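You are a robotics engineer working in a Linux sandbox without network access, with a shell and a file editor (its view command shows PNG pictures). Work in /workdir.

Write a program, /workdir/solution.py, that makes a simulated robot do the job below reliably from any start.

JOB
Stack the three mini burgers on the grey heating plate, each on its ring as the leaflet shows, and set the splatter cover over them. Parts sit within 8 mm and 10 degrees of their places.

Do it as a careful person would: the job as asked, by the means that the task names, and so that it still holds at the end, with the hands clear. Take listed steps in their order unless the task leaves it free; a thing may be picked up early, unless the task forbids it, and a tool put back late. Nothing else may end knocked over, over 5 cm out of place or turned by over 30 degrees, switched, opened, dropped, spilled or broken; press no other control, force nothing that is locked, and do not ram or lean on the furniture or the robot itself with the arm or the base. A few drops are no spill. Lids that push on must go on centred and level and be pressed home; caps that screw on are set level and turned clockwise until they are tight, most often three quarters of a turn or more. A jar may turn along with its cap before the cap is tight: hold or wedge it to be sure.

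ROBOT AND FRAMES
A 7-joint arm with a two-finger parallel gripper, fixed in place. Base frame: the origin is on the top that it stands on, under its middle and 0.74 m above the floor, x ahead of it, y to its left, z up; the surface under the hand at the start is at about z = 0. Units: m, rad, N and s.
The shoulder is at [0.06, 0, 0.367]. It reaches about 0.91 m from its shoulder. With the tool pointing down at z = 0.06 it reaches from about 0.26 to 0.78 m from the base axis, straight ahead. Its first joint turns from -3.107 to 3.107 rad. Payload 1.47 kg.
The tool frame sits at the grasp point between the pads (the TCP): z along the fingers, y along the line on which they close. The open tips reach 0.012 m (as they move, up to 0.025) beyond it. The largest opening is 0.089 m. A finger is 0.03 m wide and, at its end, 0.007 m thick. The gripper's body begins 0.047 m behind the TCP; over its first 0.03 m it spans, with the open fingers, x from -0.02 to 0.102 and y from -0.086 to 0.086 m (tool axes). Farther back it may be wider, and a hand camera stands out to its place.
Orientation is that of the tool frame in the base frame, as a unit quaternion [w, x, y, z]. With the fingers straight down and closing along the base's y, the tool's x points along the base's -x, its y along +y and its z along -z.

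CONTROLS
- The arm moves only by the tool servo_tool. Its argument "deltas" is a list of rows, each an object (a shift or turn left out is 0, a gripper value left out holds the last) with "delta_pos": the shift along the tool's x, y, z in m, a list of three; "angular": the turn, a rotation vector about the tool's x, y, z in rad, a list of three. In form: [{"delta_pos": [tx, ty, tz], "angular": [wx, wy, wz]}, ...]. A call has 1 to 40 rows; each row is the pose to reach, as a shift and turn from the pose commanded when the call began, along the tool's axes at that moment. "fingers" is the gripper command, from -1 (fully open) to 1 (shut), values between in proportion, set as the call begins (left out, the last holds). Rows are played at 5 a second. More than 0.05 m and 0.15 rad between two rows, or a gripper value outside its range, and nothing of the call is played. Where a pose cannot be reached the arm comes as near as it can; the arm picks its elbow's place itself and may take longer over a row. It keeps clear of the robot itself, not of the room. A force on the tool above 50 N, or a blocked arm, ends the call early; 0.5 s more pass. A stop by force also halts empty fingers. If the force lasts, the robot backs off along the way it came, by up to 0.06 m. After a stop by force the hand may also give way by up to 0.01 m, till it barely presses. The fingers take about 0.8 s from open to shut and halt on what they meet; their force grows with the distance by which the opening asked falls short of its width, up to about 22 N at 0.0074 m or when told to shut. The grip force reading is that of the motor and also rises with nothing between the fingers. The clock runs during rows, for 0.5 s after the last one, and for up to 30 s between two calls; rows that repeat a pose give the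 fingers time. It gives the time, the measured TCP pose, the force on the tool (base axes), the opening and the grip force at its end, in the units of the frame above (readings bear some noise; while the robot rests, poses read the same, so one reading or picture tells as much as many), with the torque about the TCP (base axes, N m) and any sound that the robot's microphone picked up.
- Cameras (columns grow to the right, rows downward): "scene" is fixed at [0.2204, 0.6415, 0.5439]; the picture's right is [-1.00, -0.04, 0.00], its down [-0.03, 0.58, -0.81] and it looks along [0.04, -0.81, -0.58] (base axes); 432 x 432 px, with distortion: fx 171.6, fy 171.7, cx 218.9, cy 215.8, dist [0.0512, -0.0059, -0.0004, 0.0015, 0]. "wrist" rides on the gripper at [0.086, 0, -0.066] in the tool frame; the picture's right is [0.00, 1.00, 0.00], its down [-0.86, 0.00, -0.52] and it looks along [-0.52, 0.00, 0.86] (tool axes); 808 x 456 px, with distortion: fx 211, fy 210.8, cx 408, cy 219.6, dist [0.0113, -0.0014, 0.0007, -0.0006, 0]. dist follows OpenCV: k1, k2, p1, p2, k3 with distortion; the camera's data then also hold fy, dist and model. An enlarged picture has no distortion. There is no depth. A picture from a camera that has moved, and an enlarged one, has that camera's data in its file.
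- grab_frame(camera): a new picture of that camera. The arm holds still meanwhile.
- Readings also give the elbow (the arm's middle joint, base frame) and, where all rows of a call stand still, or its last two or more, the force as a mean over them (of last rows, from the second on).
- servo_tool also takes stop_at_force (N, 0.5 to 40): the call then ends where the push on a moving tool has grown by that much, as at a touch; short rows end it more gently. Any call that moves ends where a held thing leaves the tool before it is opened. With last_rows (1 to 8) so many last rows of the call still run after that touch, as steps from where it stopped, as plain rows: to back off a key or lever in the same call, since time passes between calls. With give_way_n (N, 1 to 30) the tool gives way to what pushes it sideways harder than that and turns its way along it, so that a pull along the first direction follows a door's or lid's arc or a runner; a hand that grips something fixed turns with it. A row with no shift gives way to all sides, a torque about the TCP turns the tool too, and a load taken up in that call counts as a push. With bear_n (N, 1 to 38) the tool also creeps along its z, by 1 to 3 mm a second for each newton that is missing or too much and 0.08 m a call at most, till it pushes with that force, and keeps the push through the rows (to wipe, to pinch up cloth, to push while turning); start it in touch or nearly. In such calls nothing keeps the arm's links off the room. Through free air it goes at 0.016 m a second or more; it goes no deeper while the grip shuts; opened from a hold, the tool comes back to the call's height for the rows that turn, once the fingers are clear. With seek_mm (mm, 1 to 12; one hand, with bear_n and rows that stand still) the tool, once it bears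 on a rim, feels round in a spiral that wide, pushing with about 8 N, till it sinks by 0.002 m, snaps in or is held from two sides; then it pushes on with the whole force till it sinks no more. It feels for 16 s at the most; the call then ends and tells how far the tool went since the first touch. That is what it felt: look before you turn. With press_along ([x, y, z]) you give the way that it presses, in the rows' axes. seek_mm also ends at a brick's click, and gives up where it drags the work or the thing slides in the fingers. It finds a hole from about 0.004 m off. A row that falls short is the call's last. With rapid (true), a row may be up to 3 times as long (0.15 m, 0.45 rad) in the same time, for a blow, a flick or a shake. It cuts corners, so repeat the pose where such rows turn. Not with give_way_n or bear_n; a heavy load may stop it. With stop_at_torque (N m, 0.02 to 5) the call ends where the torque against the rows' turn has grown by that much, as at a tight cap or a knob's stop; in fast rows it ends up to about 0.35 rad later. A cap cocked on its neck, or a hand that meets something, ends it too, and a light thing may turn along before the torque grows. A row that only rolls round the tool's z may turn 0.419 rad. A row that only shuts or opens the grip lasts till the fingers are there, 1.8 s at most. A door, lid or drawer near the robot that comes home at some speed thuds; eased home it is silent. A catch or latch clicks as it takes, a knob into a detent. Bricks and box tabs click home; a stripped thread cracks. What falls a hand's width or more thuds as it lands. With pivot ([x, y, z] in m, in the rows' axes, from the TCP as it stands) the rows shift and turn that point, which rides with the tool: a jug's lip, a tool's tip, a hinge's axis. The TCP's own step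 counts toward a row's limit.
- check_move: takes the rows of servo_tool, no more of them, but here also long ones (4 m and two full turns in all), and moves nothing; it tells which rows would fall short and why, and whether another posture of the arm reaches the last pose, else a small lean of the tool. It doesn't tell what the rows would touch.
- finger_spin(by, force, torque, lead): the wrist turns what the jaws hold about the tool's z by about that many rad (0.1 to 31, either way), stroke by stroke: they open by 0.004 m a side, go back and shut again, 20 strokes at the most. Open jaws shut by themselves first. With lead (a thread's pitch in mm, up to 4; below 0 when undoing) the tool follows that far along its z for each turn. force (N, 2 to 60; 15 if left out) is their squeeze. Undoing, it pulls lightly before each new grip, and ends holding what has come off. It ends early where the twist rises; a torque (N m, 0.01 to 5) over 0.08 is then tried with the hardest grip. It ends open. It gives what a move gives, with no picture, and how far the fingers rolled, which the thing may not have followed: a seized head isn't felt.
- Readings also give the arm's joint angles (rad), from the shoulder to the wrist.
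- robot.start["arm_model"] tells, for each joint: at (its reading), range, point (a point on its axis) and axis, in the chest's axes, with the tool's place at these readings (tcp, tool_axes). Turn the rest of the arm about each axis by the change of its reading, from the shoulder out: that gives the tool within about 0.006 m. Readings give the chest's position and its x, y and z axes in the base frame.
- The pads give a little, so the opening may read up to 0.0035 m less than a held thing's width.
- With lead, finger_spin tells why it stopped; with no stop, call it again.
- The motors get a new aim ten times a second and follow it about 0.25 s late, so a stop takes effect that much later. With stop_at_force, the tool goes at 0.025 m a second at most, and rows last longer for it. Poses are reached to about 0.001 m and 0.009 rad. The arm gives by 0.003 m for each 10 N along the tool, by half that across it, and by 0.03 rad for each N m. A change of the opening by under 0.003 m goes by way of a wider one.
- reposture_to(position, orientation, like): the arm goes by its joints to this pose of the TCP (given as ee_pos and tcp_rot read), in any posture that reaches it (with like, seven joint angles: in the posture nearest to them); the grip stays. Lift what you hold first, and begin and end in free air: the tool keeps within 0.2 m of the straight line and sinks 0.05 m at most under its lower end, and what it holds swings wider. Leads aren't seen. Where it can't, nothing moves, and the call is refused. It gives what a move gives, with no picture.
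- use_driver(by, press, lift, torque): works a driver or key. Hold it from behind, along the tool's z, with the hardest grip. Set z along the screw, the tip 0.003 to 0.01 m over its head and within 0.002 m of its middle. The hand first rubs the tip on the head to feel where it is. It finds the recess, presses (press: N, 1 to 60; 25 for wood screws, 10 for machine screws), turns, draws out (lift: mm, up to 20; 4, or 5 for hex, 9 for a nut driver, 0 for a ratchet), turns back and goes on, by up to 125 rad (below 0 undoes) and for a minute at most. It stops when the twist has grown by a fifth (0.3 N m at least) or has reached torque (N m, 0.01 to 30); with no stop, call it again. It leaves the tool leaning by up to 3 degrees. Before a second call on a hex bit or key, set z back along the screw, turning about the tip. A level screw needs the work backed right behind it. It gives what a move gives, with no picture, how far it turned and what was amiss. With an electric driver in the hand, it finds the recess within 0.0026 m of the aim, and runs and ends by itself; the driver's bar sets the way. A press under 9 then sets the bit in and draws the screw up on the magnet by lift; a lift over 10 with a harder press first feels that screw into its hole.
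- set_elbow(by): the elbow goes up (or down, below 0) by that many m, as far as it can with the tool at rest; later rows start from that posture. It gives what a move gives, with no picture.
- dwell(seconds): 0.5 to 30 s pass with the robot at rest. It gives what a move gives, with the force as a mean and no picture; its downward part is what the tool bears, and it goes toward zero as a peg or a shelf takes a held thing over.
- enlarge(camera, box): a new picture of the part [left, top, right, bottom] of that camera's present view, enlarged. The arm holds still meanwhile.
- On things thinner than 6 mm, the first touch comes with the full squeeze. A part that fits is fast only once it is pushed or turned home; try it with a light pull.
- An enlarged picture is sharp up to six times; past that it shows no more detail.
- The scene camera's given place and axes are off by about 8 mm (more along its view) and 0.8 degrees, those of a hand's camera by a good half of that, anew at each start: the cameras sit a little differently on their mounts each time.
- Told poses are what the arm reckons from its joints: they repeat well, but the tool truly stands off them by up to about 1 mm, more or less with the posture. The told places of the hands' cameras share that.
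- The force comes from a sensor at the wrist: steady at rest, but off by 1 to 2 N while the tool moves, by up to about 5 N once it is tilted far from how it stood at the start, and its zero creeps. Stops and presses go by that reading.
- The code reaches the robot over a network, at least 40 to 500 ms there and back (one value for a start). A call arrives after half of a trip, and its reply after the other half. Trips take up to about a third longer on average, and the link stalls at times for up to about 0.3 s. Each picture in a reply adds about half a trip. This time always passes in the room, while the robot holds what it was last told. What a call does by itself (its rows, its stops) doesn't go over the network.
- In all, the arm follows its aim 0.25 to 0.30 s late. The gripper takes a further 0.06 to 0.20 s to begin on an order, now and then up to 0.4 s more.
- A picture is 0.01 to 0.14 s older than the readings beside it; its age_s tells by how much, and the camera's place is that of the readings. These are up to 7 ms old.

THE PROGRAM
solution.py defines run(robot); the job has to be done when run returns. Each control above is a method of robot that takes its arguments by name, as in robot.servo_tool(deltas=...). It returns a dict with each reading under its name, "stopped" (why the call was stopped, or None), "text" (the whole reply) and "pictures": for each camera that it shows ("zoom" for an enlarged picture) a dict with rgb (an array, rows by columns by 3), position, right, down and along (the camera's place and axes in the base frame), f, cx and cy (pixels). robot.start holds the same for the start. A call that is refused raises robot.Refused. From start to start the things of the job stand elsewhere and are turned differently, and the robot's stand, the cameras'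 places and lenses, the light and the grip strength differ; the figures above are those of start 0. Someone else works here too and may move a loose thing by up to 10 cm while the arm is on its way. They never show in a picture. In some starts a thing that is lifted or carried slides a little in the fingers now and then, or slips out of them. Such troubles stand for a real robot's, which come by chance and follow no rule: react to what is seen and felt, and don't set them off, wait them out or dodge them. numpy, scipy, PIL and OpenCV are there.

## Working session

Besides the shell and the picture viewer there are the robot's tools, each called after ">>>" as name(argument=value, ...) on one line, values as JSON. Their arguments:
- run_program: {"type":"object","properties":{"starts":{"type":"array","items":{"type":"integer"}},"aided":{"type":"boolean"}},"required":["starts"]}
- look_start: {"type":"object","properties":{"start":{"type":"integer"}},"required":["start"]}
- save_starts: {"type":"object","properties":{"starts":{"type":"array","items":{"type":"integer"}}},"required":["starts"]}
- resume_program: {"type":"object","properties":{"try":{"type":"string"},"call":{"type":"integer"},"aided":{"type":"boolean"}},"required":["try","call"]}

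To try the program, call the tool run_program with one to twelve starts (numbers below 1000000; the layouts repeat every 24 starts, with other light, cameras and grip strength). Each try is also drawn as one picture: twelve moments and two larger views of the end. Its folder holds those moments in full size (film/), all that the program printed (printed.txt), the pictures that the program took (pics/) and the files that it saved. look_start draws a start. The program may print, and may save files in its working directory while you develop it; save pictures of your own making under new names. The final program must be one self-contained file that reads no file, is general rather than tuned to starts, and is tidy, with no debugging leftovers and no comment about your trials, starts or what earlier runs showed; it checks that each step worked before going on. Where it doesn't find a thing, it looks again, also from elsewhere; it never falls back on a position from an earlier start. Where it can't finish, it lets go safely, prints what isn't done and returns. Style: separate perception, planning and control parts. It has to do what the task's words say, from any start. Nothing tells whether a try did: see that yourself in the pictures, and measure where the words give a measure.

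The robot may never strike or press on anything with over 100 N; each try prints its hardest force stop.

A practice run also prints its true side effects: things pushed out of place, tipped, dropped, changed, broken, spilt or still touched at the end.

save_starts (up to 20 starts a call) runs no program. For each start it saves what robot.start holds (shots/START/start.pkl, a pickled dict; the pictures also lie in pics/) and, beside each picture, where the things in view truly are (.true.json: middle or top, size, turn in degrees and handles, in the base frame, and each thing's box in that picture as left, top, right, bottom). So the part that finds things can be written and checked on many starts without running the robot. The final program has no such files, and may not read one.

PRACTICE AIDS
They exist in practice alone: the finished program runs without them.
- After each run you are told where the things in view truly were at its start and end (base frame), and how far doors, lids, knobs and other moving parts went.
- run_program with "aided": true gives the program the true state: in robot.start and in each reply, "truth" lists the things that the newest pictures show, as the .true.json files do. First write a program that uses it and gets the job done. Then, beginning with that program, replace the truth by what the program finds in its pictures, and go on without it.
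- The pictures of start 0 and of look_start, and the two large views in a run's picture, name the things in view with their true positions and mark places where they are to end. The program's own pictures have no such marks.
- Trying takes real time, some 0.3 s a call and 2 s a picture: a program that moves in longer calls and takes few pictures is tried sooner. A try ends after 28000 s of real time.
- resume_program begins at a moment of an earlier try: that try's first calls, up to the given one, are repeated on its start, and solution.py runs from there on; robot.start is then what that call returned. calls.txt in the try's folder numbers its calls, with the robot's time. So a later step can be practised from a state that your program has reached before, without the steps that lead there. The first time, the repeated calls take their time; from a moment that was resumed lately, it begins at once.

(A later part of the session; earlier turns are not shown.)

>>> run_program(starts=[49,50,51,52,56,57,58,59,60,67,68,71], aided=true)

```text
start 49: the program ran to its end; ended at 497 s after 340 calls; force stops 0; side effects: none; picture: runs/019_start49/film.png
truly, at the start (base frame, m): heating plate middle [0.273, -0.2, 0.007], turned -90.0 degrees; mini bun base middle [0.311, 0.203, 0.018], turned 98.0 degrees; mini patty middle [0.59, -0.572, 0.006], turned -68.0 degrees; cheddar square middle [0.414, -0.608, 0.02], turned -90.0 degrees; tomato slice middle [0.301, -0.557, 0.015], turned -101.0 degrees; mini bun top middle [0.344, -0.001, 0.022], turned 135.0 degrees; mini bun base middle [0.475, 0.008, 0.008], turned -3.0 degrees; mini patty middle [0.245, -0.474, 0.016], turned -170.0 degrees; cheddar square middle [0.414, -0.52, 0.02],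 turned -90.0 degrees; mini patty middle [0.344, -0.738, 0.006], turned -101.0 degrees; mini bun top middle [0.44, 0.097, 0.012], turned -157.0 degrees; mini bun base middle [0.327, 0.336, 0.008], turned 24.0 degrees; chicken fillet middle [0.282, -0.197, 0.014], turned 6.0 degrees; onion ring middle [0.217, -0.391, 0.016], turned 173.0 degrees; cheddar square middle [0.414, -0.432, 0.02], turned -90.0 degrees; mini bun top middle [0.417, 0.197, 0.019], turned 22.0 degrees
truly, at the end (base frame, m): heating plate middle [0.273, -0.2, 0.007], turned -90.0 degrees; mini bun base middle [0.273, -0.201, 0.014], turned 9.0 degrees; mini patty middle [0.274, -0.115, 0.028], turned 7.0 degrees; cheddar square middle [0.273, -0.286, 0.051], turned -87.0 degrees; mini bun top middle [0.273, -0.116, 0.059], turned 90.0 degrees; mini bun base middle [0.273, -0.115, 0.014], turned -34.0 degrees; mini patty middle [0.273, -0.202, 0.028], turned -140.0 degrees; cheddar square middle [0.273, -0.115, 0.036], turned 0.0 degrees; mini patty middle [0.272, -0.199, 0.044], turned -101.0 degrees; mini bun top middle [0.273, -0.2, 0.062], turned 130.0 degrees; mini bun base middle [0.274, -0.287, 0.014], turned -65.0 degrees; chicken fillet middle [0.273, -0.286, 0.029], turned -11.0 degrees; cheddar square middle [0.273, -0.2, 0.036], turned -90.0 degrees; mini bun top middle [0.274, -0.286, 0.065], turned -24.0 degrees; splatter cover middle [0.273, -0.202, 0.057], turned -90.0 degrees; leaflet middle [0.626, -0.267, 0.133], turned -86.0 degrees
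Done: the three burgers are stacked and covered.

start 50: the program ran to its end; ended at 846 s after 523 calls; force stops 0; side effects: mb tomato1 broken; picture: runs/019_start50/film.png
truly, at the start (base frame, m): heating plate middle [0.236, -0.125, 0.007], turned -90.0 degrees; mini bun base middle [0.295, 0.051, 0.018], turned 162.0 degrees; mini patty middle [0.29, -0.584, 0.016], turned 87.0 degrees; cheddar square middle [0.452, -0.551, 0.02], turned -86.0 degrees; tomato slice middle [0.088, -0.269, 0.005], turned -18.0 degrees; mini bun top middle [0.22, 0.216, 0.022], turned 162.0 degrees; mini bun base middle [0.425, 0.056, 0.008], turned 67.0 degrees; mini patty middle [0.302, -0.418, 0.016], turned -79.0 degrees; cheddar square middle [0.445, -0.463, 0.02], turned -86.0 degrees; mini patty middle [0.235, -0.131, 0.012], turned 122.0 degrees; mini bun top middle [0.434, 0.155, 0.012], turned -151.0 degrees; mini bun base middle [0.49, 0.308, 0.008], turned -157.0 degrees; chicken fillet middle [0.258, -0.235, 0.014], turned 90.0 degrees; onion ring middle [0.064, -0.483, 0.006], turned -86.0 degrees; cheddar square middle [0.439, -0.375, 0.02], turned -86.0 degrees; mini bun top middle [0.213, 0.348, 0.018], turned 76.0 degrees
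truly, at the end (base frame, m): heating plate middle [0.236, -0.125, 0.007], turned -90.0 degrees; mini bun base middle [0.236, -0.04, 0.014], turned 117.0 degrees; mini patty middle [0.236, -0.125, 0.044], turned 131.0 degrees; cheddar square middle [0.237, -0.211, 0.051], turned -90.0 degrees; tomato slice middle [0.24, -0.041, 0.042], turned 154.0 degrees; mini bun top middle [0.236, -0.04, 0.059], turned 56.0 degrees; mini bun base middle [0.236, -0.126, 0.014], turned -21.0 degrees; mini patty middle [0.235, -0.04, 0.028], turned -19.0 degrees; cheddar square middle [0.237, -0.04, 0.036], turned 0.0 degrees; mini patty middle [0.237, -0.125, 0.028], turned 106.0 degrees; mini bun top middle [0.236, -0.126, 0.062], turned 149.0 degrees; mini bun base middle [0.236, -0.211, 0.014], turned 126.0 degrees; chicken fillet middle [0.236, -0.211, 0.029], turned 30.0 degrees; onion ring middle [0.236, -0.21, 0.043], turned -56.0 degrees; cheddar square middle [0.236, -0.125, 0.036], turned 0.0 degrees; mini bun top middle [0.236, -0.211, 0.065], turned -74.0 degrees
Trouble: the tomato slice is not in the hand.
Trouble: there is no way to grip the tomato slice.
Trouble: the tomato slice is not where it was.
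Trouble: the tomato slice is not where it was.
Trouble: the tomato slice is not in the hand.
Trouble: the tomato slice is not in the hand.
Done: the three burgers are stacked and covered.

start 51: the program ran to its end; ended at 673 s after 407 calls; force stops 0; side effects: none; picture: runs/019_start51/film.png
truly, at the start (base frame, m): heating plate middle [0.275, 0.061, 0.007], turned -94.0 degrees; mini bun base middle [0.234, 0.286, 0.018], turned -90.0 degrees; mini patty middle [0.442, -0.446, 0.006], turned 70.0 degrees; cheddar square middle [0.414, -0.358, 0.02], turned -90.0 degrees; tomato slice middle [0.531, -0.373, 0.005], turned 64.0 degrees; mini bun top middle [0.467, 0.299, 0.012], turned -132.0 degrees; mini bun base middle [0.557, 0.425, 0.008], turned -82.0 degrees; mini patty middle [0.061, -0.27, 0.006], turned -156.0 degrees; cheddar square middle [0.414, -0.27, 0.02], turned -90.0 degrees; mini patty middle [0.191, -0.182, 0.014], turned 128.0 degrees; mini bun top middle [0.266, 0.061, 0.018], turned -79.0 degrees; mini bun base middle [0.241, 0.572, 0.008], turned 127.0 degrees; chicken fillet middle [0.55, -0.166, 0.008], turned -124.0 degrees; onion ring middle [0.316, -0.299, 0.016], turned 39.0 degrees; cheddar square middle [0.414, -0.182, 0.02], turned -90.0 degrees; mini bun top middle [0.362, 0.585, 0.012], turned 21.0 degrees
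truly, at the end (base frame, m): heating plate middle [0.275, 0.061, 0.007], turned -94.0 degrees; mini bun base middle [0.28, 0.146, 0.014], turned -107.0 degrees; mini patty middle [0.274, 0.062, 0.044], turned 126.0 degrees; cheddar square middle [0.27, -0.025, 0.051], turned -4.0 degrees; mini bun top middle [0.275, 0.061, 0.062], turned -136.0 degrees; mini bun base middle [0.276, 0.062, 0.014], turned -114.0 degrees; mini patty middle [0.281, 0.147, 0.028], turned -9.0 degrees; cheddar square middle [0.28, 0.146, 0.036], turned -4.0 degrees; mini patty middle [0.274, 0.061, 0.028], turned -159.0 degrees; mini bun top middle [0.281, 0.147, 0.059], turned -109.0 degrees; mini bun base middle [0.27, -0.025, 0.014], turned 65.0 degrees; chicken fillet middle [0.27, -0.024, 0.029], turned -67.0 degrees; cheddar square middle [0.275, 0.061, 0.036], turned -4.0 degrees; mini bun top middle [0.27, -0.024, 0.065], turned -119.0 degrees; splatter cover middle [0.275, 0.06, 0.057], turned -93.0 degrees; leaflet middle [0.645, 0.109, 0.133], turned -90.0 degrees
Done: the three burgers are stacked and covered.

start 52: the program ran to its end; ended at 584 s after 350 calls; force stops 0; side effects: none; picture: runs/019_start52/film.png
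truly, at the start (base frame, m): heating plate middle [0.289, -0.061, 0.007], turned -89.0 degrees; mini bun base middle [0.52, 0.214, 0.008], turned 59.0 degrees; mini patty middle [0.127, -0.238, 0.006], turned -171.0 degrees; cheddar square middle [0.414, -0.458, 0.02], turned -90.0 degrees; tomato slice middle [0.247, -0.501, 0.015], turned -96.0 degrees; mini bun top middle [0.428, 0.128, 0.012], turned -1.0 degrees; mini bun base middle [0.211, 0.452, 0.008], turned 77.0 degrees; mini patty middle [0.268, -0.042, 0.012], turned -62.0 degrees; cheddar square middle [0.414, -0.37, 0.02], turned -90.0 degrees; mini patty middle [0.353, -0.575, 0.006], turned 116.0 degrees; mini bun top middle [0.137, 0.298, 0.022], turned 133.0 degrees; mini bun base middle [0.351, 0.141, 0.008], turned -176.0 degrees; chicken fillet middle [0.491, -0.341, 0.008], turned -25.0 degrees; onion ring middle [0.208, -0.418, 0.016], turned -38.0 degrees; cheddar square middle [0.414, -0.282, 0.02], turned -90.0 degrees; mini bun top middle [0.295, 0.41, 0.02], turned 121.0 degrees
truly, at the end (base frame, m): heating plate middle [0.289, -0.061, 0.007], turned -89.0 degrees; mini bun base middle [0.289, -0.062, 0.014], turned 15.0 degrees; mini patty middle [0.288, -0.061, 0.028], turned -111.0 degrees; cheddar square middle [0.292, -0.147, 0.051], turned 3.0 degrees; mini bun top middle [0.287, 0.024, 0.059], turned -29.0 degrees; mini bun base middle [0.291, -0.147, 0.014], turned -35.0 degrees; mini patty middle [0.286, 0.025, 0.028], turned -60.0 degrees; cheddar square middle [0.287, 0.024, 0.036], turned 1.0 degrees; mini patty middle [0.289, -0.061, 0.044], turned 161.0 degrees; mini bun top middle [0.289, -0.061, 0.062], turned 29.0 degrees; mini bun base middle [0.288, 0.024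, 0.014], turned 155.0 degrees; chicken fillet middle [0.291, -0.146, 0.029], turned -84.0 degrees; cheddar square middle [0.289, -0.062, 0.036], turned -1.0 degrees; mini bun top middle [0.291, -0.147, 0.065], turned 5.0 degrees; splatter cover middle [0.288, -0.061, 0.057], turned 91.0 degrees; leaflet middle [0.656, -0.082, 0.133], turned -88.0 degrees
Done: the three burgers are stacked and covered.

start 56: the program ran to its end; ended at 760 s after 402 calls; force stops 0; side effects: none; picture: runs/019_start56/film.png
truly, at the start (base frame, m): heating plate middle [0.311, -0.204, 0.007], turned -89.0 degrees; mini bun base middle [0.264, 0.004, 0.018], turned 175.0 degrees; mini patty middle [0.216, -0.67, 0.012], turned 71.0 degrees; cheddar square middle [0.414, -0.608, 0.02], turned -90.0 degrees; tomato slice middle [0.528, -0.509, 0.005], turned 67.0 degrees; mini bun top middle [0.317, -0.219, 0.018], turned 144.0 degrees; mini bun base middle [0.55, 0.218, 0.008], turned -104.0 degrees; mini patty middle [0.178, -0.514, 0.012], turned 117.0 degrees; cheddar square middle [0.414, -0.52, 0.02], turned -90.0 degrees; mini patty middle [0.173, -0.277, 0.006], turned -34.0 degrees; mini bun top middle [0.432, 0.126, 0.012], turned -47.0 degrees; mini bun base middle [0.222, 0.137, 0.018], turned -174.0 degrees; chicken fillet middle [0.487, -0.708, 0.008], turned -168.0 degrees; onion ring middle [0.321, -0.556, 0.016], turned 47.0 degrees; cheddar square middle [0.414, -0.432, 0.02], turned -90.0 degrees; mini bun top middle [0.261, 0.257, 0.022], turned -69.0 degrees
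truly, at the end (base frame, m): heating plate middle [0.311, -0.204, 0.007], turned -89.0 degrees; mini bun base middle [0.31, -0.118, 0.014], turned 172.0 degrees; mini patty middle [0.311, -0.202, 0.044], turned 59.0 degrees; cheddar square middle [0.34, -0.394, 0.012], turned 47.0 degrees; tomato slice middle [0.311, -0.118, 0.042], turned 97.0 degrees; mini bun top middle [0.084, -0.259, 0.012], turned 83.0 degrees; mini bun base middle [0.313, -0.29, 0.014], turned 166.0 degrees; mini patty middle [0.31, -0.117, 0.028], turned 30.0 degrees; cheddar square middle [0.31, -0.118, 0.036], turned 4.0 degrees; mini patty middle [0.311, -0.203, 0.028], turned 12.0 degrees; mini bun top middle [0.432, 0.126, 0.012], turned -47.0 degrees; mini bun base middle [0.312, -0.203, 0.014], turned 107.0 degrees; chicken fillet middle [0.312, -0.289, 0.029], turned -152.0 degrees; onion ring middle [0.312, -0.289, 0.043], turned 63.0 degrees; cheddar square middle [0.312, -0.204, 0.036], turned 0.0 degrees; mini bun top middle [0.261, 0.257, 0.022], turned -69.0 degrees
Trouble: the bun base is not in the hand.
Trouble: the cheddar square is not in the hand.
Trouble: no part for the next step can be found or gripped.
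Trouble: no part for the next step can be found or gripped.
Trouble: no part for the next step can be found or gripped.
Trouble: no part for the next step can be found or gripped.
Trouble: no part for the next step can be found or gripped.
Trouble: no part for the next step can be found or gripped.
Trouble: no part for the next step can be found or gripped.
Trouble: no part for the next step can be found or gripped.
Not done: burger 1 lacks bun top
Not done: burger 2 lacks bun top
Not done: burger 3 lacks cheddar square, bun top
Not done: the cover is not in its place.

start 57: the program ran to its end; ended at 520 s after 347 calls; force stops 0; side effects: none; picture: runs/019_start57/film.png
truly, at the start (base frame, m): heating plate middle [0.291, -0.2, 0.007], turned -86.0 degrees; mini bun base middle [0.262, 0.097, 0.018], turned 89.0 degrees; mini patty middle [0.248, -0.521, 0.016], turned 134.0 degrees; cheddar square middle [0.414, -0.608, 0.02], turned -90.0 degrees; tomato slice middle [0.184, -0.644, 0.011], turned -177.0 degrees; mini bun top middle [0.297, -0.107, 0.018], turned 45.0 degrees; mini bun base middle [0.466, 0.016, 0.008], turned 1.0 degrees; mini patty middle [0.115, -0.166, 0.006], turned -32.0 degrees; cheddar square middle [0.414, -0.52, 0.02], turned -90.0 degrees; mini patty middle [0.09, -0.47, 0.006], turned 154.0 degrees; mini bun top middle [0.453, 0.128, 0.012], turned -105.0 degrees; mini bun base middle [0.205, 0.281, 0.018], turned -147.0 degrees; chicken fillet middle [0.278, -0.661, 0.016], turned -131.0 degrees; onion ring middle [0.537, -0.605, 0.006], turned -20.0 degrees; cheddar square middle [0.414, -0.432, 0.02], turned -90.0 degrees; mini bun top middle [0.297, 0.196, 0.022], turned -62.0 degrees
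truly, at the end (base frame, m): heating plate middle [0.291, -0.2, 0.007], turned -86.0 degrees; mini bun base middle [0.286, -0.114, 0.014], turned 17.0 degrees; mini patty middle [0.291, -0.199, 0.028], turned -177.0 degrees; cheddar square middle [0.296, -0.286, 0.051], turned -86.0 degrees; mini bun top middle [0.285, -0.114, 0.059], turned -27.0 degrees; mini bun base middle [0.291, -0.2, 0.014], turned -72.0 degrees; mini patty middle [0.285, -0.114, 0.028], turned 47.0 degrees; cheddar square middle [0.286, -0.114, 0.036], turned 4.0 degrees; mini patty middle [0.289, -0.198, 0.044], turned -158.0 degrees; mini bun top middle [0.291, -0.2, 0.062], turned -166.0 degrees; mini bun base middle [0.296, -0.286, 0.014], turned 112.0 degrees; chicken fillet middle [0.295, -0.284, 0.029], turned -93.0 degrees; cheddar square middle [0.29, -0.2, 0.036], turned -88.0 degrees; mini bun top middle [0.296, -0.285, 0.065], turned -147.0 degrees; splatter cover middle [0.292, -0.201, 0.057], turned -87.0 degrees; leaflet middle [0.618, -0.296, 0.133], turned -81.0 degrees
Done: the three burgers are stacked and covered.

start 58: the program ran to its end; ended at 526 s after 355 calls; force stops 0; side effects: none; picture: runs/019_start58/film.png
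truly, at the start (base frame, m): heating plate middle [0.292, -0.255, 0.007], turned -90.0 degrees; mini bun base middle [0.503, -0.022, 0.008], turned 179.0 degrees; mini patty middle [0.253, -0.748, 0.014], turned -171.0 degrees; cheddar square middle [0.432, -0.68, 0.02], turned -86.0 degrees; tomato slice middle [0.529, -0.461, 0.005], turned 175.0 degrees; mini bun top middle [0.24, 0.002, 0.022], turned 22.0 degrees; mini bun base middle [0.343, -0.002, 0.018], turned 171.0 degrees; mini patty middle [0.186, -0.49, 0.012], turned 168.0 degrees; cheddar square middle [0.426, -0.592, 0.02], turned -86.0 degrees; mini patty middle [0.292, -0.144, 0.013], turned 180.0 degrees; mini bun top middle [0.402, 0.122, 0.019], turned -157.0 degrees; mini bun base middle [0.277, 0.28, 0.008], turned 99.0 degrees; chicken fillet middle [0.138, -0.293, 0.008], turned 117.0 degrees; onion ring middle [0.079, -0.614, 0.006], turned 72.0 degrees; cheddar square middle [0.42, -0.504, 0.02], turned -86.0 degrees; mini bun top middle [0.38, 0.211, 0.022], turned 17.0 degrees
truly, at the end (base frame, m): heating plate middle [0.292, -0.255, 0.007], turned -90.0 degrees; mini patty middle [0.292, -0.255, 0.044], turned -172.0 degrees; cheddar square middle [0.292, -0.341, 0.051], turned -92.0 degrees; tomato slice middle [0.292, -0.17, 0.042], turned -79.0 degrees; mini bun top middle [0.293, -0.17, 0.059], turned -26.0 degrees; mini bun base middle [0.292, -0.17, 0.014], turned 125.0 degrees; mini patty middle [0.292, -0.169, 0.028], turned 153.0 degrees; cheddar square middle [0.292, -0.17, 0.036], turned 0.0 degrees; mini patty middle [0.292, -0.255, 0.028], turned -147.0 degrees; mini bun top middle [0.291, -0.257, 0.062], turned 172.0 degrees; chicken fillet middle [0.292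, -0.342, 0.029], turned 131.0 degrees; cheddar square middle [0.291, -0.255, 0.036], turned -85.0 degrees; mini bun top middle [0.291, -0.341, 0.065], turned -74.0 degrees; splatter cover middle [0.294, -0.257, 0.057], turned -90.0 degrees; leaflet middle [0.673, -0.263, 0.133], turned -90.0 degrees; fillings board middle [0.34, -0.598, 0.009], turned -86.0 degrees
Done: the three burgers are stacked and covered.

start 59: the program ran to its end; ended at 912 s after 523 calls; force stops 0; side effects: mb crown2 broken; picture: runs/019_start59/film.png
truly, at the start (base frame, m): heating plate middle [0.291, 0.065, 0.007], turned -43.0 degrees; mini bun base middle [0.165, 0.224, 0.018], turned 130.0 degrees; mini patty middle [0.339, -0.009, 0.012], turned 44.0 degrees; cheddar square middle [0.687, -0.102, 0.02], turned -45.0 degrees; tomato slice middle [0.783, 0.01, 0.005], turned 85.0 degrees; mini bun top middle [0.286, 0.354, 0.012], turned 9.0 degrees; mini bun base middle [0.005, 0.249, 0.018], turned 5.0 degrees; mini patty middle [0.676, -0.261, 0.006], turned -104.0 degrees; cheddar square middle [0.625, -0.039, 0.02], turned -45.0 degrees; mini patty middle [0.282, 0.068, 0.012], turned -61.0 degrees; mini bun top middle [0.07, 0.569, 0.012], turned -154.0 degrees; mini bun base middle [-0.046, 0.46, 0.008], turned -4.0 degrees; chicken fillet middle [0.287, -0.112, 0.008], turned 54.0 degrees; onion ring middle [0.45, -0.298, 0.006], turned 112.0 degrees; cheddar square middle [0.563, 0.023, 0.02], turned -45.0 degrees; mini bun top middle [0.214, 0.434, 0.012], turned 110.0 degrees
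truly, at the end (base frame, m): heating plate middle [0.291, 0.065, 0.007], turned -43.0 degrees; mini bun base middle [0.23, 0.124, 0.014], turned 75.0 degrees; mini patty middle [0.229, 0.123, 0.028], turned 30.0 degrees; cheddar square middle [0.355, 0.005, 0.051], turned -43.0 degrees; mini bun top middle [0.23, 0.123, 0.059], turned -48.0 degrees; mini bun base middle [0.292, 0.065, 0.014], turned -67.0 degrees; mini patty middle [0.292, 0.065, 0.044], turned -117.0 degrees; cheddar square middle [0.228, 0.123, 0.036], turned 47.0 degrees; mini patty middle [0.29, 0.064, 0.028], turned -62.0 degrees; mini bun top middle [0.356, 0.006, 0.065], turned 122.0 degrees; mini bun base middle [0.354, 0.006, 0.014], turned -104.0 degrees; chicken fillet middle [0.356, 0.007, 0.029], turned 70.0 degrees; onion ring middle [0.354, 0.006, 0.043], turned 147.0 degrees; cheddar square middle [0.292, 0.066, 0.036], turned 50.0 degrees; mini bun top middle [0.292, 0.065, 0.062], turned 65.0 degrees; splatter cover middle [0.294, 0.065, 0.057], turned -43.0 degrees
Trouble: the cheddar square is not in the hand.
Trouble: there is no way to grip the cheddar square.
Trouble: there is no way to grip the cheddar square.
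Trouble: there is no way to grip the cheddar square.
Trouble: the bun top is not in the hand.
Trouble: the bun top is not in the hand.
Trouble: the splatter cover is not in the hand.
Trouble: the splatter cover is not where it was.
Done: the three burgers are stacked and covered.

start 60: the program ran to its end; ended at 796 s after 466 calls; force stops 1, the hardest at 50 N; side effects: none; picture: runs/019_start60/film.png
truly, at the start (base frame, m): heating plate middle [0.293, -0.212, 0.007], turned -92.0 degrees; mini bun base middle [0.283, -0.144, 0.014], turned -130.0 degrees; mini patty middle [0.115, -0.598, 0.006], turned -174.0 degrees; cheddar square middle [0.414, -0.608, 0.02], turned -90.0 degrees; tomato slice middle [0.393, -0.736, 0.005], turned 73.0 degrees; mini bun top middle [0.383, 0.163, 0.022], turned -123.0 degrees; mini bun base middle [0.325, 0.305, 0.008], turned 47.0 degrees; mini patty middle [0.063, -0.415, 0.006], turned 4.0 degrees; cheddar square middle [0.414, -0.52, 0.02], turned -90.0 degrees; mini patty middle [0.176, -0.333, 0.006], turned 76.0 degrees; mini bun top middle [0.454, 0.044, 0.012], turned -144.0 degrees; mini bun base middle [0.268, 0.018, 0.018], turned -149.0 degrees; chicken fillet middle [0.266, -0.325, 0.016], turned -170.0 degrees; onion ring middle [0.533, -0.654, 0.006], turned -146.0 degrees; cheddar square middle [0.414, -0.432, 0.02], turned -90.0 degrees; mini bun top middle [0.489, 0.251, 0.012], turned -103.0 degrees
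truly, at the end (base frame, m): heating plate middle [0.294, -0.212, 0.007], turned -92.0 degrees; mini bun base middle [0.296, -0.126, 0.014], turned -161.0 degrees; mini patty middle [0.292, -0.212, 0.044], turned -145.0 degrees; cheddar square middle [0.29, -0.299, 0.051], turned -93.0 degrees; tomato slice middle [0.295, -0.126, 0.042], turned -168.0 degrees; mini bun top middle [0.293, -0.213, 0.062], turned 174.0 degrees; mini bun base middle [0.29, -0.298, 0.014], turned -58.0 degrees; mini patty middle [0.294, -0.126, 0.028], turned 76.0 degrees; cheddar square middle [0.297, -0.126, 0.036], turned -2.0 degrees; mini patty middle [0.292, -0.212, 0.028], turned 59.0 degrees; mini bun top middle [0.296, -0.126, 0.059], turned -174.0 degrees; mini bun base middle [0.294, -0.21, 0.014], turned -164.0 degrees; chicken fillet middle [0.289, -0.297, 0.029], turned 129.0 degrees; onion ring middle [0.29, -0.297, 0.043], turned -147.0 degrees; cheddar square middle [0.293, -0.212, 0.036], turned -89.0 degrees; mini bun top middle [0.29, -0.298, 0.065], turned 178.0 degrees
Trouble: the splatter cover is not where it was.
Trouble: a burger has been disturbed.
Trouble: no part for the next step can be found or gripped.
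Trouble: no part for the next step can be found or gripped.
Trouble: no part for the next step can be found or gripped.
Trouble: no part for the next step can be found or gripped.
Trouble: no part for the next step can be found or gripped.
Not done: burger 2 lacks bun top
Not done: the cover is not in its place.

start 67: the program ran to its end; ended at 651 s after 383 calls; force stops 0; side effects: none; picture: runs/019_start67/film.png
truly, at the start (base frame, m): heating plate middle [0.293, -0.142, 0.007], turned -91.0 degrees; mini bun base middle [0.289, -0.093, 0.014], turned 3.0 degrees; mini patty middle [0.592, -0.55, 0.006], turned 66.0 degrees; cheddar square middle [0.414, -0.558, 0.02], turned -90.0 degrees; tomato slice middle [0.311, -0.241, 0.011], turned 97.0 degrees; mini bun top middle [0.282, 0.166, 0.022], turned -144.0 degrees; mini bun base middle [0.357, 0.218, 0.018], turned -88.0 degrees; mini patty middle [0.044, -0.375, 0.006], turned 159.0 degrees; cheddar square middle [0.414, -0.47, 0.02], turned -90.0 degrees; mini patty middle [0.276, -0.693, 0.006], turned -52.0 degrees; mini bun top middle [0.435, 0.068, 0.012], turned -49.0 degrees; mini bun base middle [0.269, 0.067, 0.018], turned 120.0 degrees; chicken fillet middle [0.242, -0.348, 0.018], turned 59.0 degrees; onion ring middle [0.29, -0.444, 0.016], turned 46.0 degrees; cheddar square middle [0.414, -0.382, 0.02], turned -90.0 degrees; mini bun top middle [0.285, 0.318, 0.022], turned -59.0 degrees
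truly, at the end (base frame, m): heating plate middle [0.293, -0.142, 0.007], turned -91.0 degrees; mini bun base middle [0.295, -0.056, 0.014], turned 17.0 degrees; cheddar square middle [0.291, -0.225, 0.051], turned -93.0 degrees; tomato slice middle [0.296, -0.056, 0.042], turned 155.0 degrees; mini bun top middle [0.293, -0.143, 0.062], turned 156.0 degrees; mini bun base middle [0.291, -0.229, 0.014], turned -166.0 degrees; mini patty middle [0.292, -0.141, 0.028], turned -124.0 degrees; cheddar square middle [0.297, -0.057, 0.036], turned -2.0 degrees; mini patty middle [0.293, -0.142, 0.044], turned 66.0 degrees; mini bun top middle [0.295, -0.056, 0.059], turned -49.0 degrees; mini bun base middle [0.292, -0.143, 0.014], turned 58.0 degrees; chicken fillet middle [0.291, -0.228, 0.029], turned 73.0 degrees; cheddar square middle [0.293, -0.141, 0.036], turned -1.0 degrees; mini bun top middle [0.291, -0.228, 0.065], turned -176.0 degrees; splatter cover middle [0.295, -0.143, 0.057], turned -91.0 degrees; leaflet middle [0.64, -0.127, 0.133], turned -99.0 degrees
Trouble: the splatter cover is not where it was.
Done: the three burgers are stacked and covered.

start 68: the program ran to its end; ended at 517 s after 334 calls; force stops 0; side effects: none; picture: runs/019_start68/film.png
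truly, at the start (base frame, m): heating plate middle [0.285, 0.257, 0.007], turned -91.0 degrees; mini bun base middle [0.294, 0.349, 0.014], turned 51.0 degrees; mini patty middle [0.203, -0.137, 0.016], turned 105.0 degrees; cheddar square middle [0.414, -0.158, 0.02], turned -90.0 degrees; tomato slice middle [0.293, -0.063, 0.015], turned 62.0 degrees; mini bun top middle [0.238, 0.603, 0.022], turned 53.0 degrees; mini bun base middle [0.223, 0.461, 0.018], turned -95.0 degrees; cheddar square middle [0.414, -0.07, 0.02], turned -90.0 degrees; mini patty middle [0.243, 0.05, 0.016], turned -22.0 degrees; mini bun top middle [0.46, 0.544, 0.012], turned 92.0 degrees; mini bun base middle [0.257, 0.782, 0.008], turned -148.0 degrees; chicken fillet middle [0.13, 0.272, 0.008], turned 153.0 degrees; onion ring middle [0.332, -0.186, 0.016], turned 39.0 degrees; cheddar square middle [0.414, 0.018, 0.02], turned -90.0 degrees; mini bun top middle [0.538, 0.649, 0.012], turned -164.0 degrees; splatter cover middle [0.452, 0.267, 0.051], turned -75.0 degrees
truly, at the end (base frame, m): heating plate middle [0.285, 0.257, 0.007], turned -91.0 degrees; mini bun base middle [0.287, 0.343, 0.014], turned 111.0 degrees; mini patty middle [0.285, 0.342, 0.028], turned -166.0 degrees; cheddar square middle [0.285, 0.171, 0.051], turned 0.0 degrees; mini bun top middle [0.285, 0.257, 0.062], turned 38.0 degrees; mini bun base middle [0.286, 0.258, 0.014], turned -125.0 degrees; mini patty middle [0.284, 0.257, 0.044], turned 61.0 degrees; cheddar square middle [0.286, 0.344, 0.036], turned 90.0 degrees; mini patty middle [0.285, 0.257, 0.028], turned 7.0 degrees; mini bun top middle [0.286, 0.344, 0.059], turned 75.0 degrees; mini bun base middle [0.283, 0.17, 0.014],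 turned -133.0 degrees; chicken fillet middle [0.284, 0.17, 0.029], turned 108.0 degrees; onion ring middle [0.283, 0.171, 0.043], turned 84.0 degrees; cheddar square middle [0.284, 0.258, 0.036], turned -91.0 degrees; mini bun top middle [0.284, 0.171, 0.065], turned -106.0 degrees; splatter cover middle [0.286, 0.256, 0.057], turned -91.0 degrees
Done: the three burgers are stacked and covered.

start 71: the program ran to its end; ended at 567 s after 368 calls; force stops 0; side effects: none; picture: runs/019_start71/film.png
truly, at the start (base frame, m): heating plate middle [0.238, 0.155, 0.007], turned -98.0 degrees; mini bun base middle [0.262, 0.187, 0.014], turned -160.0 degrees; mini patty middle [0.115, -0.32, 0.006], turned 99.0 degrees; cheddar square middle [0.414, -0.258, 0.02], turned -90.0 degrees; tomato slice middle [0.33, -0.228, 0.015], turned 149.0 degrees; mini bun top middle [0.295, 0.635, 0.018], turned 129.0 degrees; mini bun base middle [0.42, 0.46, 0.008], turned -65.0 degrees; mini patty middle [0.297, -0.362, 0.006], turned 129.0 degrees; cheddar square middle [0.414, -0.17, 0.02], turned -90.0 degrees; mini patty middle [0.208, -0.099, 0.016], turned -122.0 degrees; mini bun top middle [0.48, 0.365, 0.012], turned 147.0 degrees; mini bun base middle [0.16, 0.425, 0.018], turned 32.0 degrees; chicken fillet middle [0.314, -0.059, 0.018], turned 44.0 degrees; onion ring middle [0.493, -0.225, 0.006], turned -1.0 degrees; cheddar square middle [0.414, -0.082, 0.02], turned -90.0 degrees; mini bun top middle [0.15, 0.583, 0.022], turned -76.0 degrees
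truly, at the end (base frame, m): heating plate middle [0.238, 0.155, 0.007], turned -98.0 degrees; mini bun base middle [0.239, 0.156, 0.014], turned -109.0 degrees; mini patty middle [0.249, 0.239, 0.028], turned -119.0 degrees; cheddar square middle [0.226, 0.07, 0.051], turned 79.0 degrees; tomato slice middle [0.251, 0.24, 0.042], turned -147.0 degrees; mini bun top middle [0.226, 0.07, 0.065], turned 124.0 degrees; mini bun base middle [0.227, 0.069, 0.014], turned -88.0 degrees; mini patty middle [0.237, 0.153, 0.044], turned -139.0 degrees; cheddar square middle [0.248, 0.239, 0.036], turned 172.0 degrees; mini patty middle [0.239, 0.155, 0.028], turned -26.0 degrees; mini bun top middle [0.251, 0.239, 0.059], turned 171.0 degrees; mini bun base middle [0.25, 0.241, 0.014], turned 9.0 degrees; chicken fillet middle [0.226, 0.069, 0.029], turned 80.0 degrees; onion ring middle [0.225, 0.069, 0.043], turned 37.0 degrees; cheddar square middle [0.239, 0.155, 0.036], turned 82.0 degrees; mini bun top middle [0.239, 0.155, 0.062], turned -98.0 degrees
Done: the three burgers are stacked and covered.
```

```bash
cd /workdir; awk '/MOVE tomato/{p=1} p' runs/019_start50/dev.txt | grep -v -E " place |adopted" | cut -c1-200 | head -60
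```

```text
 416.5 MOVE tomato slice [ 0.091 -0.269 -0.   ] -> [ 0.2366 -0.0394  0.038 ]
 425.4 #278 find tomato slice 1 True at [ 0.0885 -0.2691  0.0043] tilt 0 ERR [ 0.5 -0.1 -0.7] true tilt 0 sup 0.66 sight 1.00
 429.8 #281 find tomato slice 1 True at [ 0.0881 -0.2689  0.0042] tilt 0 ERR [ 0.1  0.1 -0.8] true tilt 0 sup 0.72 sight 1.00
 429.8 #281 find tomato slice 2 True at [ 0.0884 -0.269   0.004 ] tilt 0 ERR [ 0.4  0.  -1. ] true tilt 0 sup 0.84 sight 1.00
 429.8 grip twist -0.10 lean -0.15 in hand [ 0.7  0.  26.8]
 437.9 squeeze 0.0435 0.0468 0.0
 438.7 #285 STOP servo_tool stopped in row 1: the held thing left the tool; the commanded pose is now the measured one None [0.4, -0.9, 0.5]
 441.5 #287 STOP reposture_to the held thing left the tool; the commanded pose is now the measured one None [0.2, -0.3, 0.1]
 442.7 let go twist -0.10 [-1.14  0.16 -0.29  2.78  0.19  0.37 -0.05] [0.1, -0.3, 0.1]
 442.7 PRINT Trouble: the tomato slice is not in the hand.
 442.7 MOVE tomato slice [ 0.089 -0.276  0.   ] -> [ 0.2366 -0.0394  0.038 ]
 448.2 #290 find tomato slice 1 True at [ 0.0844 -0.276   0.0043] tilt 0 ERR [ 2.4  0.  -0.7] true tilt 0 sup 0.50 sight 1.00
 452.3 #293 find tomato slice 1 True at [ 0.08   -0.2776  0.0043] tilt 0 ERR [-2.  -1.6 -0.7] true tilt 0 sup 0.62 sight 1.00
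 452.3 #293 find tomato slice 2 True at [ 0.0837 -0.2724 -0.0017] tilt 7 ERR [ 1.7  3.6 -6.7] true tilt 0 sup 0.70 sight 1.00
 452.3 #293 approach raised sups []
 452.3 PRINT Trouble: there is no way to grip the tomato slice.
 488.1 SURVEY 6 plate at [ 0.2364 -0.1257  0.0065] tilt 0 ERR [ 0.4 -0.7 -0.5] true tilt 0 yawerr 0.1 mount [-0.0001  0.0023 -0.0004] [ 0.0049  0.0006 -0.004 ]
 488.1 MOVE tomato slice [ 0.082 -0.276 -0.001] -> [ 0.2362 -0.0397  0.038 ]
 501.5 #316 find tomato slice 1 False at [ 0.0813 -0.2764  0.0033] tilt 7 ERR [-0.7 -0.4 -1.7] true tilt 0 sups [0.98, 0.44]
 501.5 #316 approach raised sups []
 501.5 PRINT Trouble: the tomato slice is not where it was.
 529.1 SURVEY 6 plate at [ 0.2365 -0.1257  0.0065] tilt 0 ERR [ 0.5 -0.7 -0.5] true tilt 0 yawerr 0.1 mount [-0.0001  0.0023 -0.0004] [ 0.0049  0.0006 -0.004 ]
 529.1 MOVE tomato slice [ 0.082 -0.277 -0.002] -> [ 0.2364 -0.0397  0.038 ]
 541.8 #339 find tomato slice 1 False at [ 0.0812 -0.2766  0.0028] tilt 7 ERR [-0.8 -0.6 -2.2] true tilt 0 sups [1.0, 0.44]
 541.8 #339 approach raised sups []
 541.8 PRINT Trouble: the tomato slice is not where it was.
 567.6 SURVEY 6 plate at [ 0.2368 -0.1256  0.0065] tilt 0 ERR [ 0.8 -0.6 -0.5] true tilt 0 yawerr 0.1 mount [-0.0001  0.0023 -0.0004] [ 0.0049  0.0006 -0.004 ]
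 567.6 MOVE tomato slice [ 0.082 -0.277 -0.   ] -> [ 0.2367 -0.0396  0.038 ]
 580.0 #361 find tomato slice 1 True at [ 0.0843 -0.276   0.0043] tilt 0 ERR [ 2.3  0.  -0.7] true tilt 0 sup 0.50 sight 1.00
 584.1 #364 find tomato slice 1 True at [ 0.084  -0.2772  0.0042] tilt 0 ERR [ 2.  -1.2 -0.8] true tilt 0 sup 0.55 sight 1.00
 584.1 #364 find tomato slice 2 True at [ 0.0841 -0.2767  0.004 ] tilt 0 ERR [ 2.1 -0.7 -1. ] true tilt 0 sup 0.54 sight 1.00
 584.1 grip twist -0.08 lean -0.15 in hand [ 0.7  0.  26.8]
 592.1 #367 STOP servo_tool stopped in row 3: the held thing left the tool; the commanded pose is now the measured one None [-0.1, -0.1, 0.2]
 592.1 squeeze 0.0435 0.0447 3.9
 594.3 let go twist -0.08 [-0.98  0.18 -0.45  2.75  0.26  0.39 -0.12] [0.1, -0.4, -0.2]
 594.3 PRINT Trouble: the tomato slice is not in the hand.
 594.3 MOVE tomato slice [ 0.084 -0.283  0.   ] -> [ 0.2367 -0.0396  0.038 ]
 599.6 #371 find tomato slice 1 True at [ 0.0869 -0.2835  0.0043] tilt 0 ERR [ 1.9  0.5 -0.7] true tilt 0 sup 0.47 sight 1.00
 603.6 #374 find tomato slice 1 True at [ 0.0832 -0.2847  0.0043] tilt 0 ERR [-1.8 -0.7 -0.7] true tilt 0 sup 0.55 sight 1.00
 603.6 #374 find tomato slice 2 True at [ 0.0833 -0.2844  0.0041] tilt 0 ERR [-1.7 -0.4 -0.9] true tilt 0 sup 0.52 sight 1.00
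 603.6 grip twist 0.19 lean -0.00 in hand [ 0.  -0.  24.6]
 611.1 squeeze 0.0435 0.0443 2.2
 612.4 let go twist 0.18 [-1.41  0.4   0.1   2.78  0.76 -0.06 -0.77] [0.0, 0.2, 0.0]
 612.4 PRINT Trouble: the tomato slice is not in the hand.
 612.4 MOVE tomato slice [ 0.084 -0.284  0.   ] -> [ 0.2367 -0.0396  0.038 ]
 618.3 #380 find tomato slice 1 True at [ 0.085  -0.2845  0.0043] tilt 0 ERR [ 2.  -0.5 -0.7] true tilt 0 sup 0.56 sight 1.00
 622.5 #383 find tomato slice 1 True at [ 0.0852 -0.2852  0.0043] tilt 0 ERR [ 2.2 -1.2 -0.7] true tilt 0 sup 0.59 sight 1.00
 622.5 #383 find tomato slice 2 True at [ 0.0853 -0.2836  0.0005] tilt 13 ERR [ 2.3  0.4 -4.5] true tilt 0 sup 0.86 sight 1.00
 622.5 grip twist -1.66 lean -0.30 in hand [ 6.8  0.  28.3]
 634.5 squeeze 0.0435 0.0443 4.2
 641.2 #392 held [ 4.3 -0.1 28.7] w 0.0443 g 4.2 at [ 0.2348 -0.0388  0.0935] tilt 8 ERR [-3.2  1.2 -2.5] true tilt 13 sup 0.72 sight 0.39
 646.2 let go twist -0.04 [-0.17 -0.01 -0.06  3.09  0.02  0.23  0.02] [-0.6, -0.2, -0.1]
 647.2 #397 find tomato slice 1 True at [ 0.2411 -0.0417  0.0417] tilt 0 ERR [ 1.1 -0.7 -0.3] true tilt 0 sup 0.61 sight 1.00
 647.2 MOVE cheddar square [ 0.454 -0.551  0.018] -> [ 0.2369 -0.2116  0.049 ]
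 651.2 #399 find cheddar square 1 True at [ 0.4533 -0.5505  0.0198] tilt 0 ERR [ 1.3  0.5 -0.2] true tilt 0 yawerr 0.6 sup 1.00 sight 1.00
 654.7 #402 find cheddar square 1 True at [ 0.4524 -0.5509  0.0197] tilt 0 ERR [ 0.4  0.1 -0.3] true tilt 0 yawerr 0.2 sup 1.00 sight 1.00
 654.7 #402 find cheddar square 2 True at [ 0.4529 -0.5507  0.0199] tilt 0 ERR [ 0.9  0.3 -0.1] true tilt 0 yawerr 0.3 sup 0.97 sight 1.00
 654.7 grip twist -0.54 lean -0.00 in hand [ 0.   0.  20.1]
 661.4 squeeze 0.0463 0.0483 4.9
 665.4 #408 held [-0.6  0.1 21.1] w 0.0483 g 4.7 at [ 0.2368 -0.2117  0.1044] tilt 1 ERR [ 0.8 -0.7 -0.6] true tilt 1 yawerr 0.2 sup 0.94 sight 0.55
```

```bash
cd /workdir && for s in 49 50 51 52 56 57 58 59 60 67 68 71; do echo "== $s"; grep -E "STOP|short|PRINT Trouble: the" runs/019_start$s/dev.txt | sed -e 's/; the commanded pose.*got//' -e 's/; the commanded pose is now the measured one//' | cut -c1-170; done
```

```text
== 49
== 50
 175.5 #106 STOP servo_tool stopped in row 2: the arm was blocked (arm near the robot's body) None [1.1, 0.1, 0.5]
 438.7 #285 STOP servo_tool stopped in row 1: the held thing left the tool None [0.4, -0.9, 0.5]
 441.5 #287 STOP reposture_to the held thing left the tool None [0.2, -0.3, 0.1]
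 442.7 PRINT Trouble: the tomato slice is not in the hand.
 452.3 PRINT Trouble: there is no way to grip the tomato slice.
 501.5 PRINT Trouble: the tomato slice is not where it was.
 541.8 PRINT Trouble: the tomato slice is not where it was.
 592.1 #367 STOP servo_tool stopped in row 3: the held thing left the tool None [-0.1, -0.1, 0.2]
 594.3 PRINT Trouble: the tomato slice is not in the hand.
 612.4 PRINT Trouble: the tomato slice is not in the hand.
== 51
== 52
== 56
 115.4 PRINT Trouble: the bun base is not in the hand.
 354.9 #219 STOP reposture_to the held thing left the tool None [-0.4, 0.2, -1.2]
 356.2 PRINT Trouble: the cheddar square is not in the hand.
== 57
== 58
== 59
 249.9 #145 STOP servo_tool stopped in row 9: the force on the tool changed by as much as was asked None [0.1, 0.2, 1.1]
 249.9 short 0.0019
 382.6 #227 STOP reposture_to the held thing left the tool None [-0.9, 0.4, 0.0]
 384.0 PRINT Trouble: the cheddar square is not in the hand.
 391.5 PRINT Trouble: there is no way to grip the cheddar square.
 441.2 PRINT Trouble: there is no way to grip the cheddar square.
 490.8 PRINT Trouble: there is no way to grip the cheddar square.
 688.4 PRINT Trouble: the bun top is not in the hand.
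 784.5 #445 STOP servo_tool stopped in row 2: the held thing left the tool None [0.7, 1.3, 2.2]
 786.4 #446 STOP servo_tool stopped in row 2: the held thing left the tool None [0.8, -0.3, 0.2]
 787.7 PRINT Trouble: the bun top is not in the hand.
 836.4 #477 STOP reposture_to the held thing left the tool None [0.8, -0.5, 0.4]
 837.8 PRINT Trouble: the splatter cover is not in the hand.
 843.4 PRINT Trouble: the splatter cover is not where it was.
 906.4 #519 STOP servo_tool stopped in row 9: the force on the tool changed by as much as was asked None [0.7, -0.7, 0.4]
 906.4 short 0.0011
== 60
 134.4 #93 STOP servo_tool stopped in row 7: the force on the tool changed by as much as was asked None [0.0, 0.3, 0.9]
 134.4 short 0.0055
 155.8 #110 STOP reposture_to the force on the tool passed its limit at 50 N (the readings are from after the stop) None [0.4, 0.0, -0.3]
 470.6 PRINT Trouble: the splatter cover is not where it was.
== 67
 579.2 PRINT Trouble: the splatter cover is not where it was.
== 68
== 71
```

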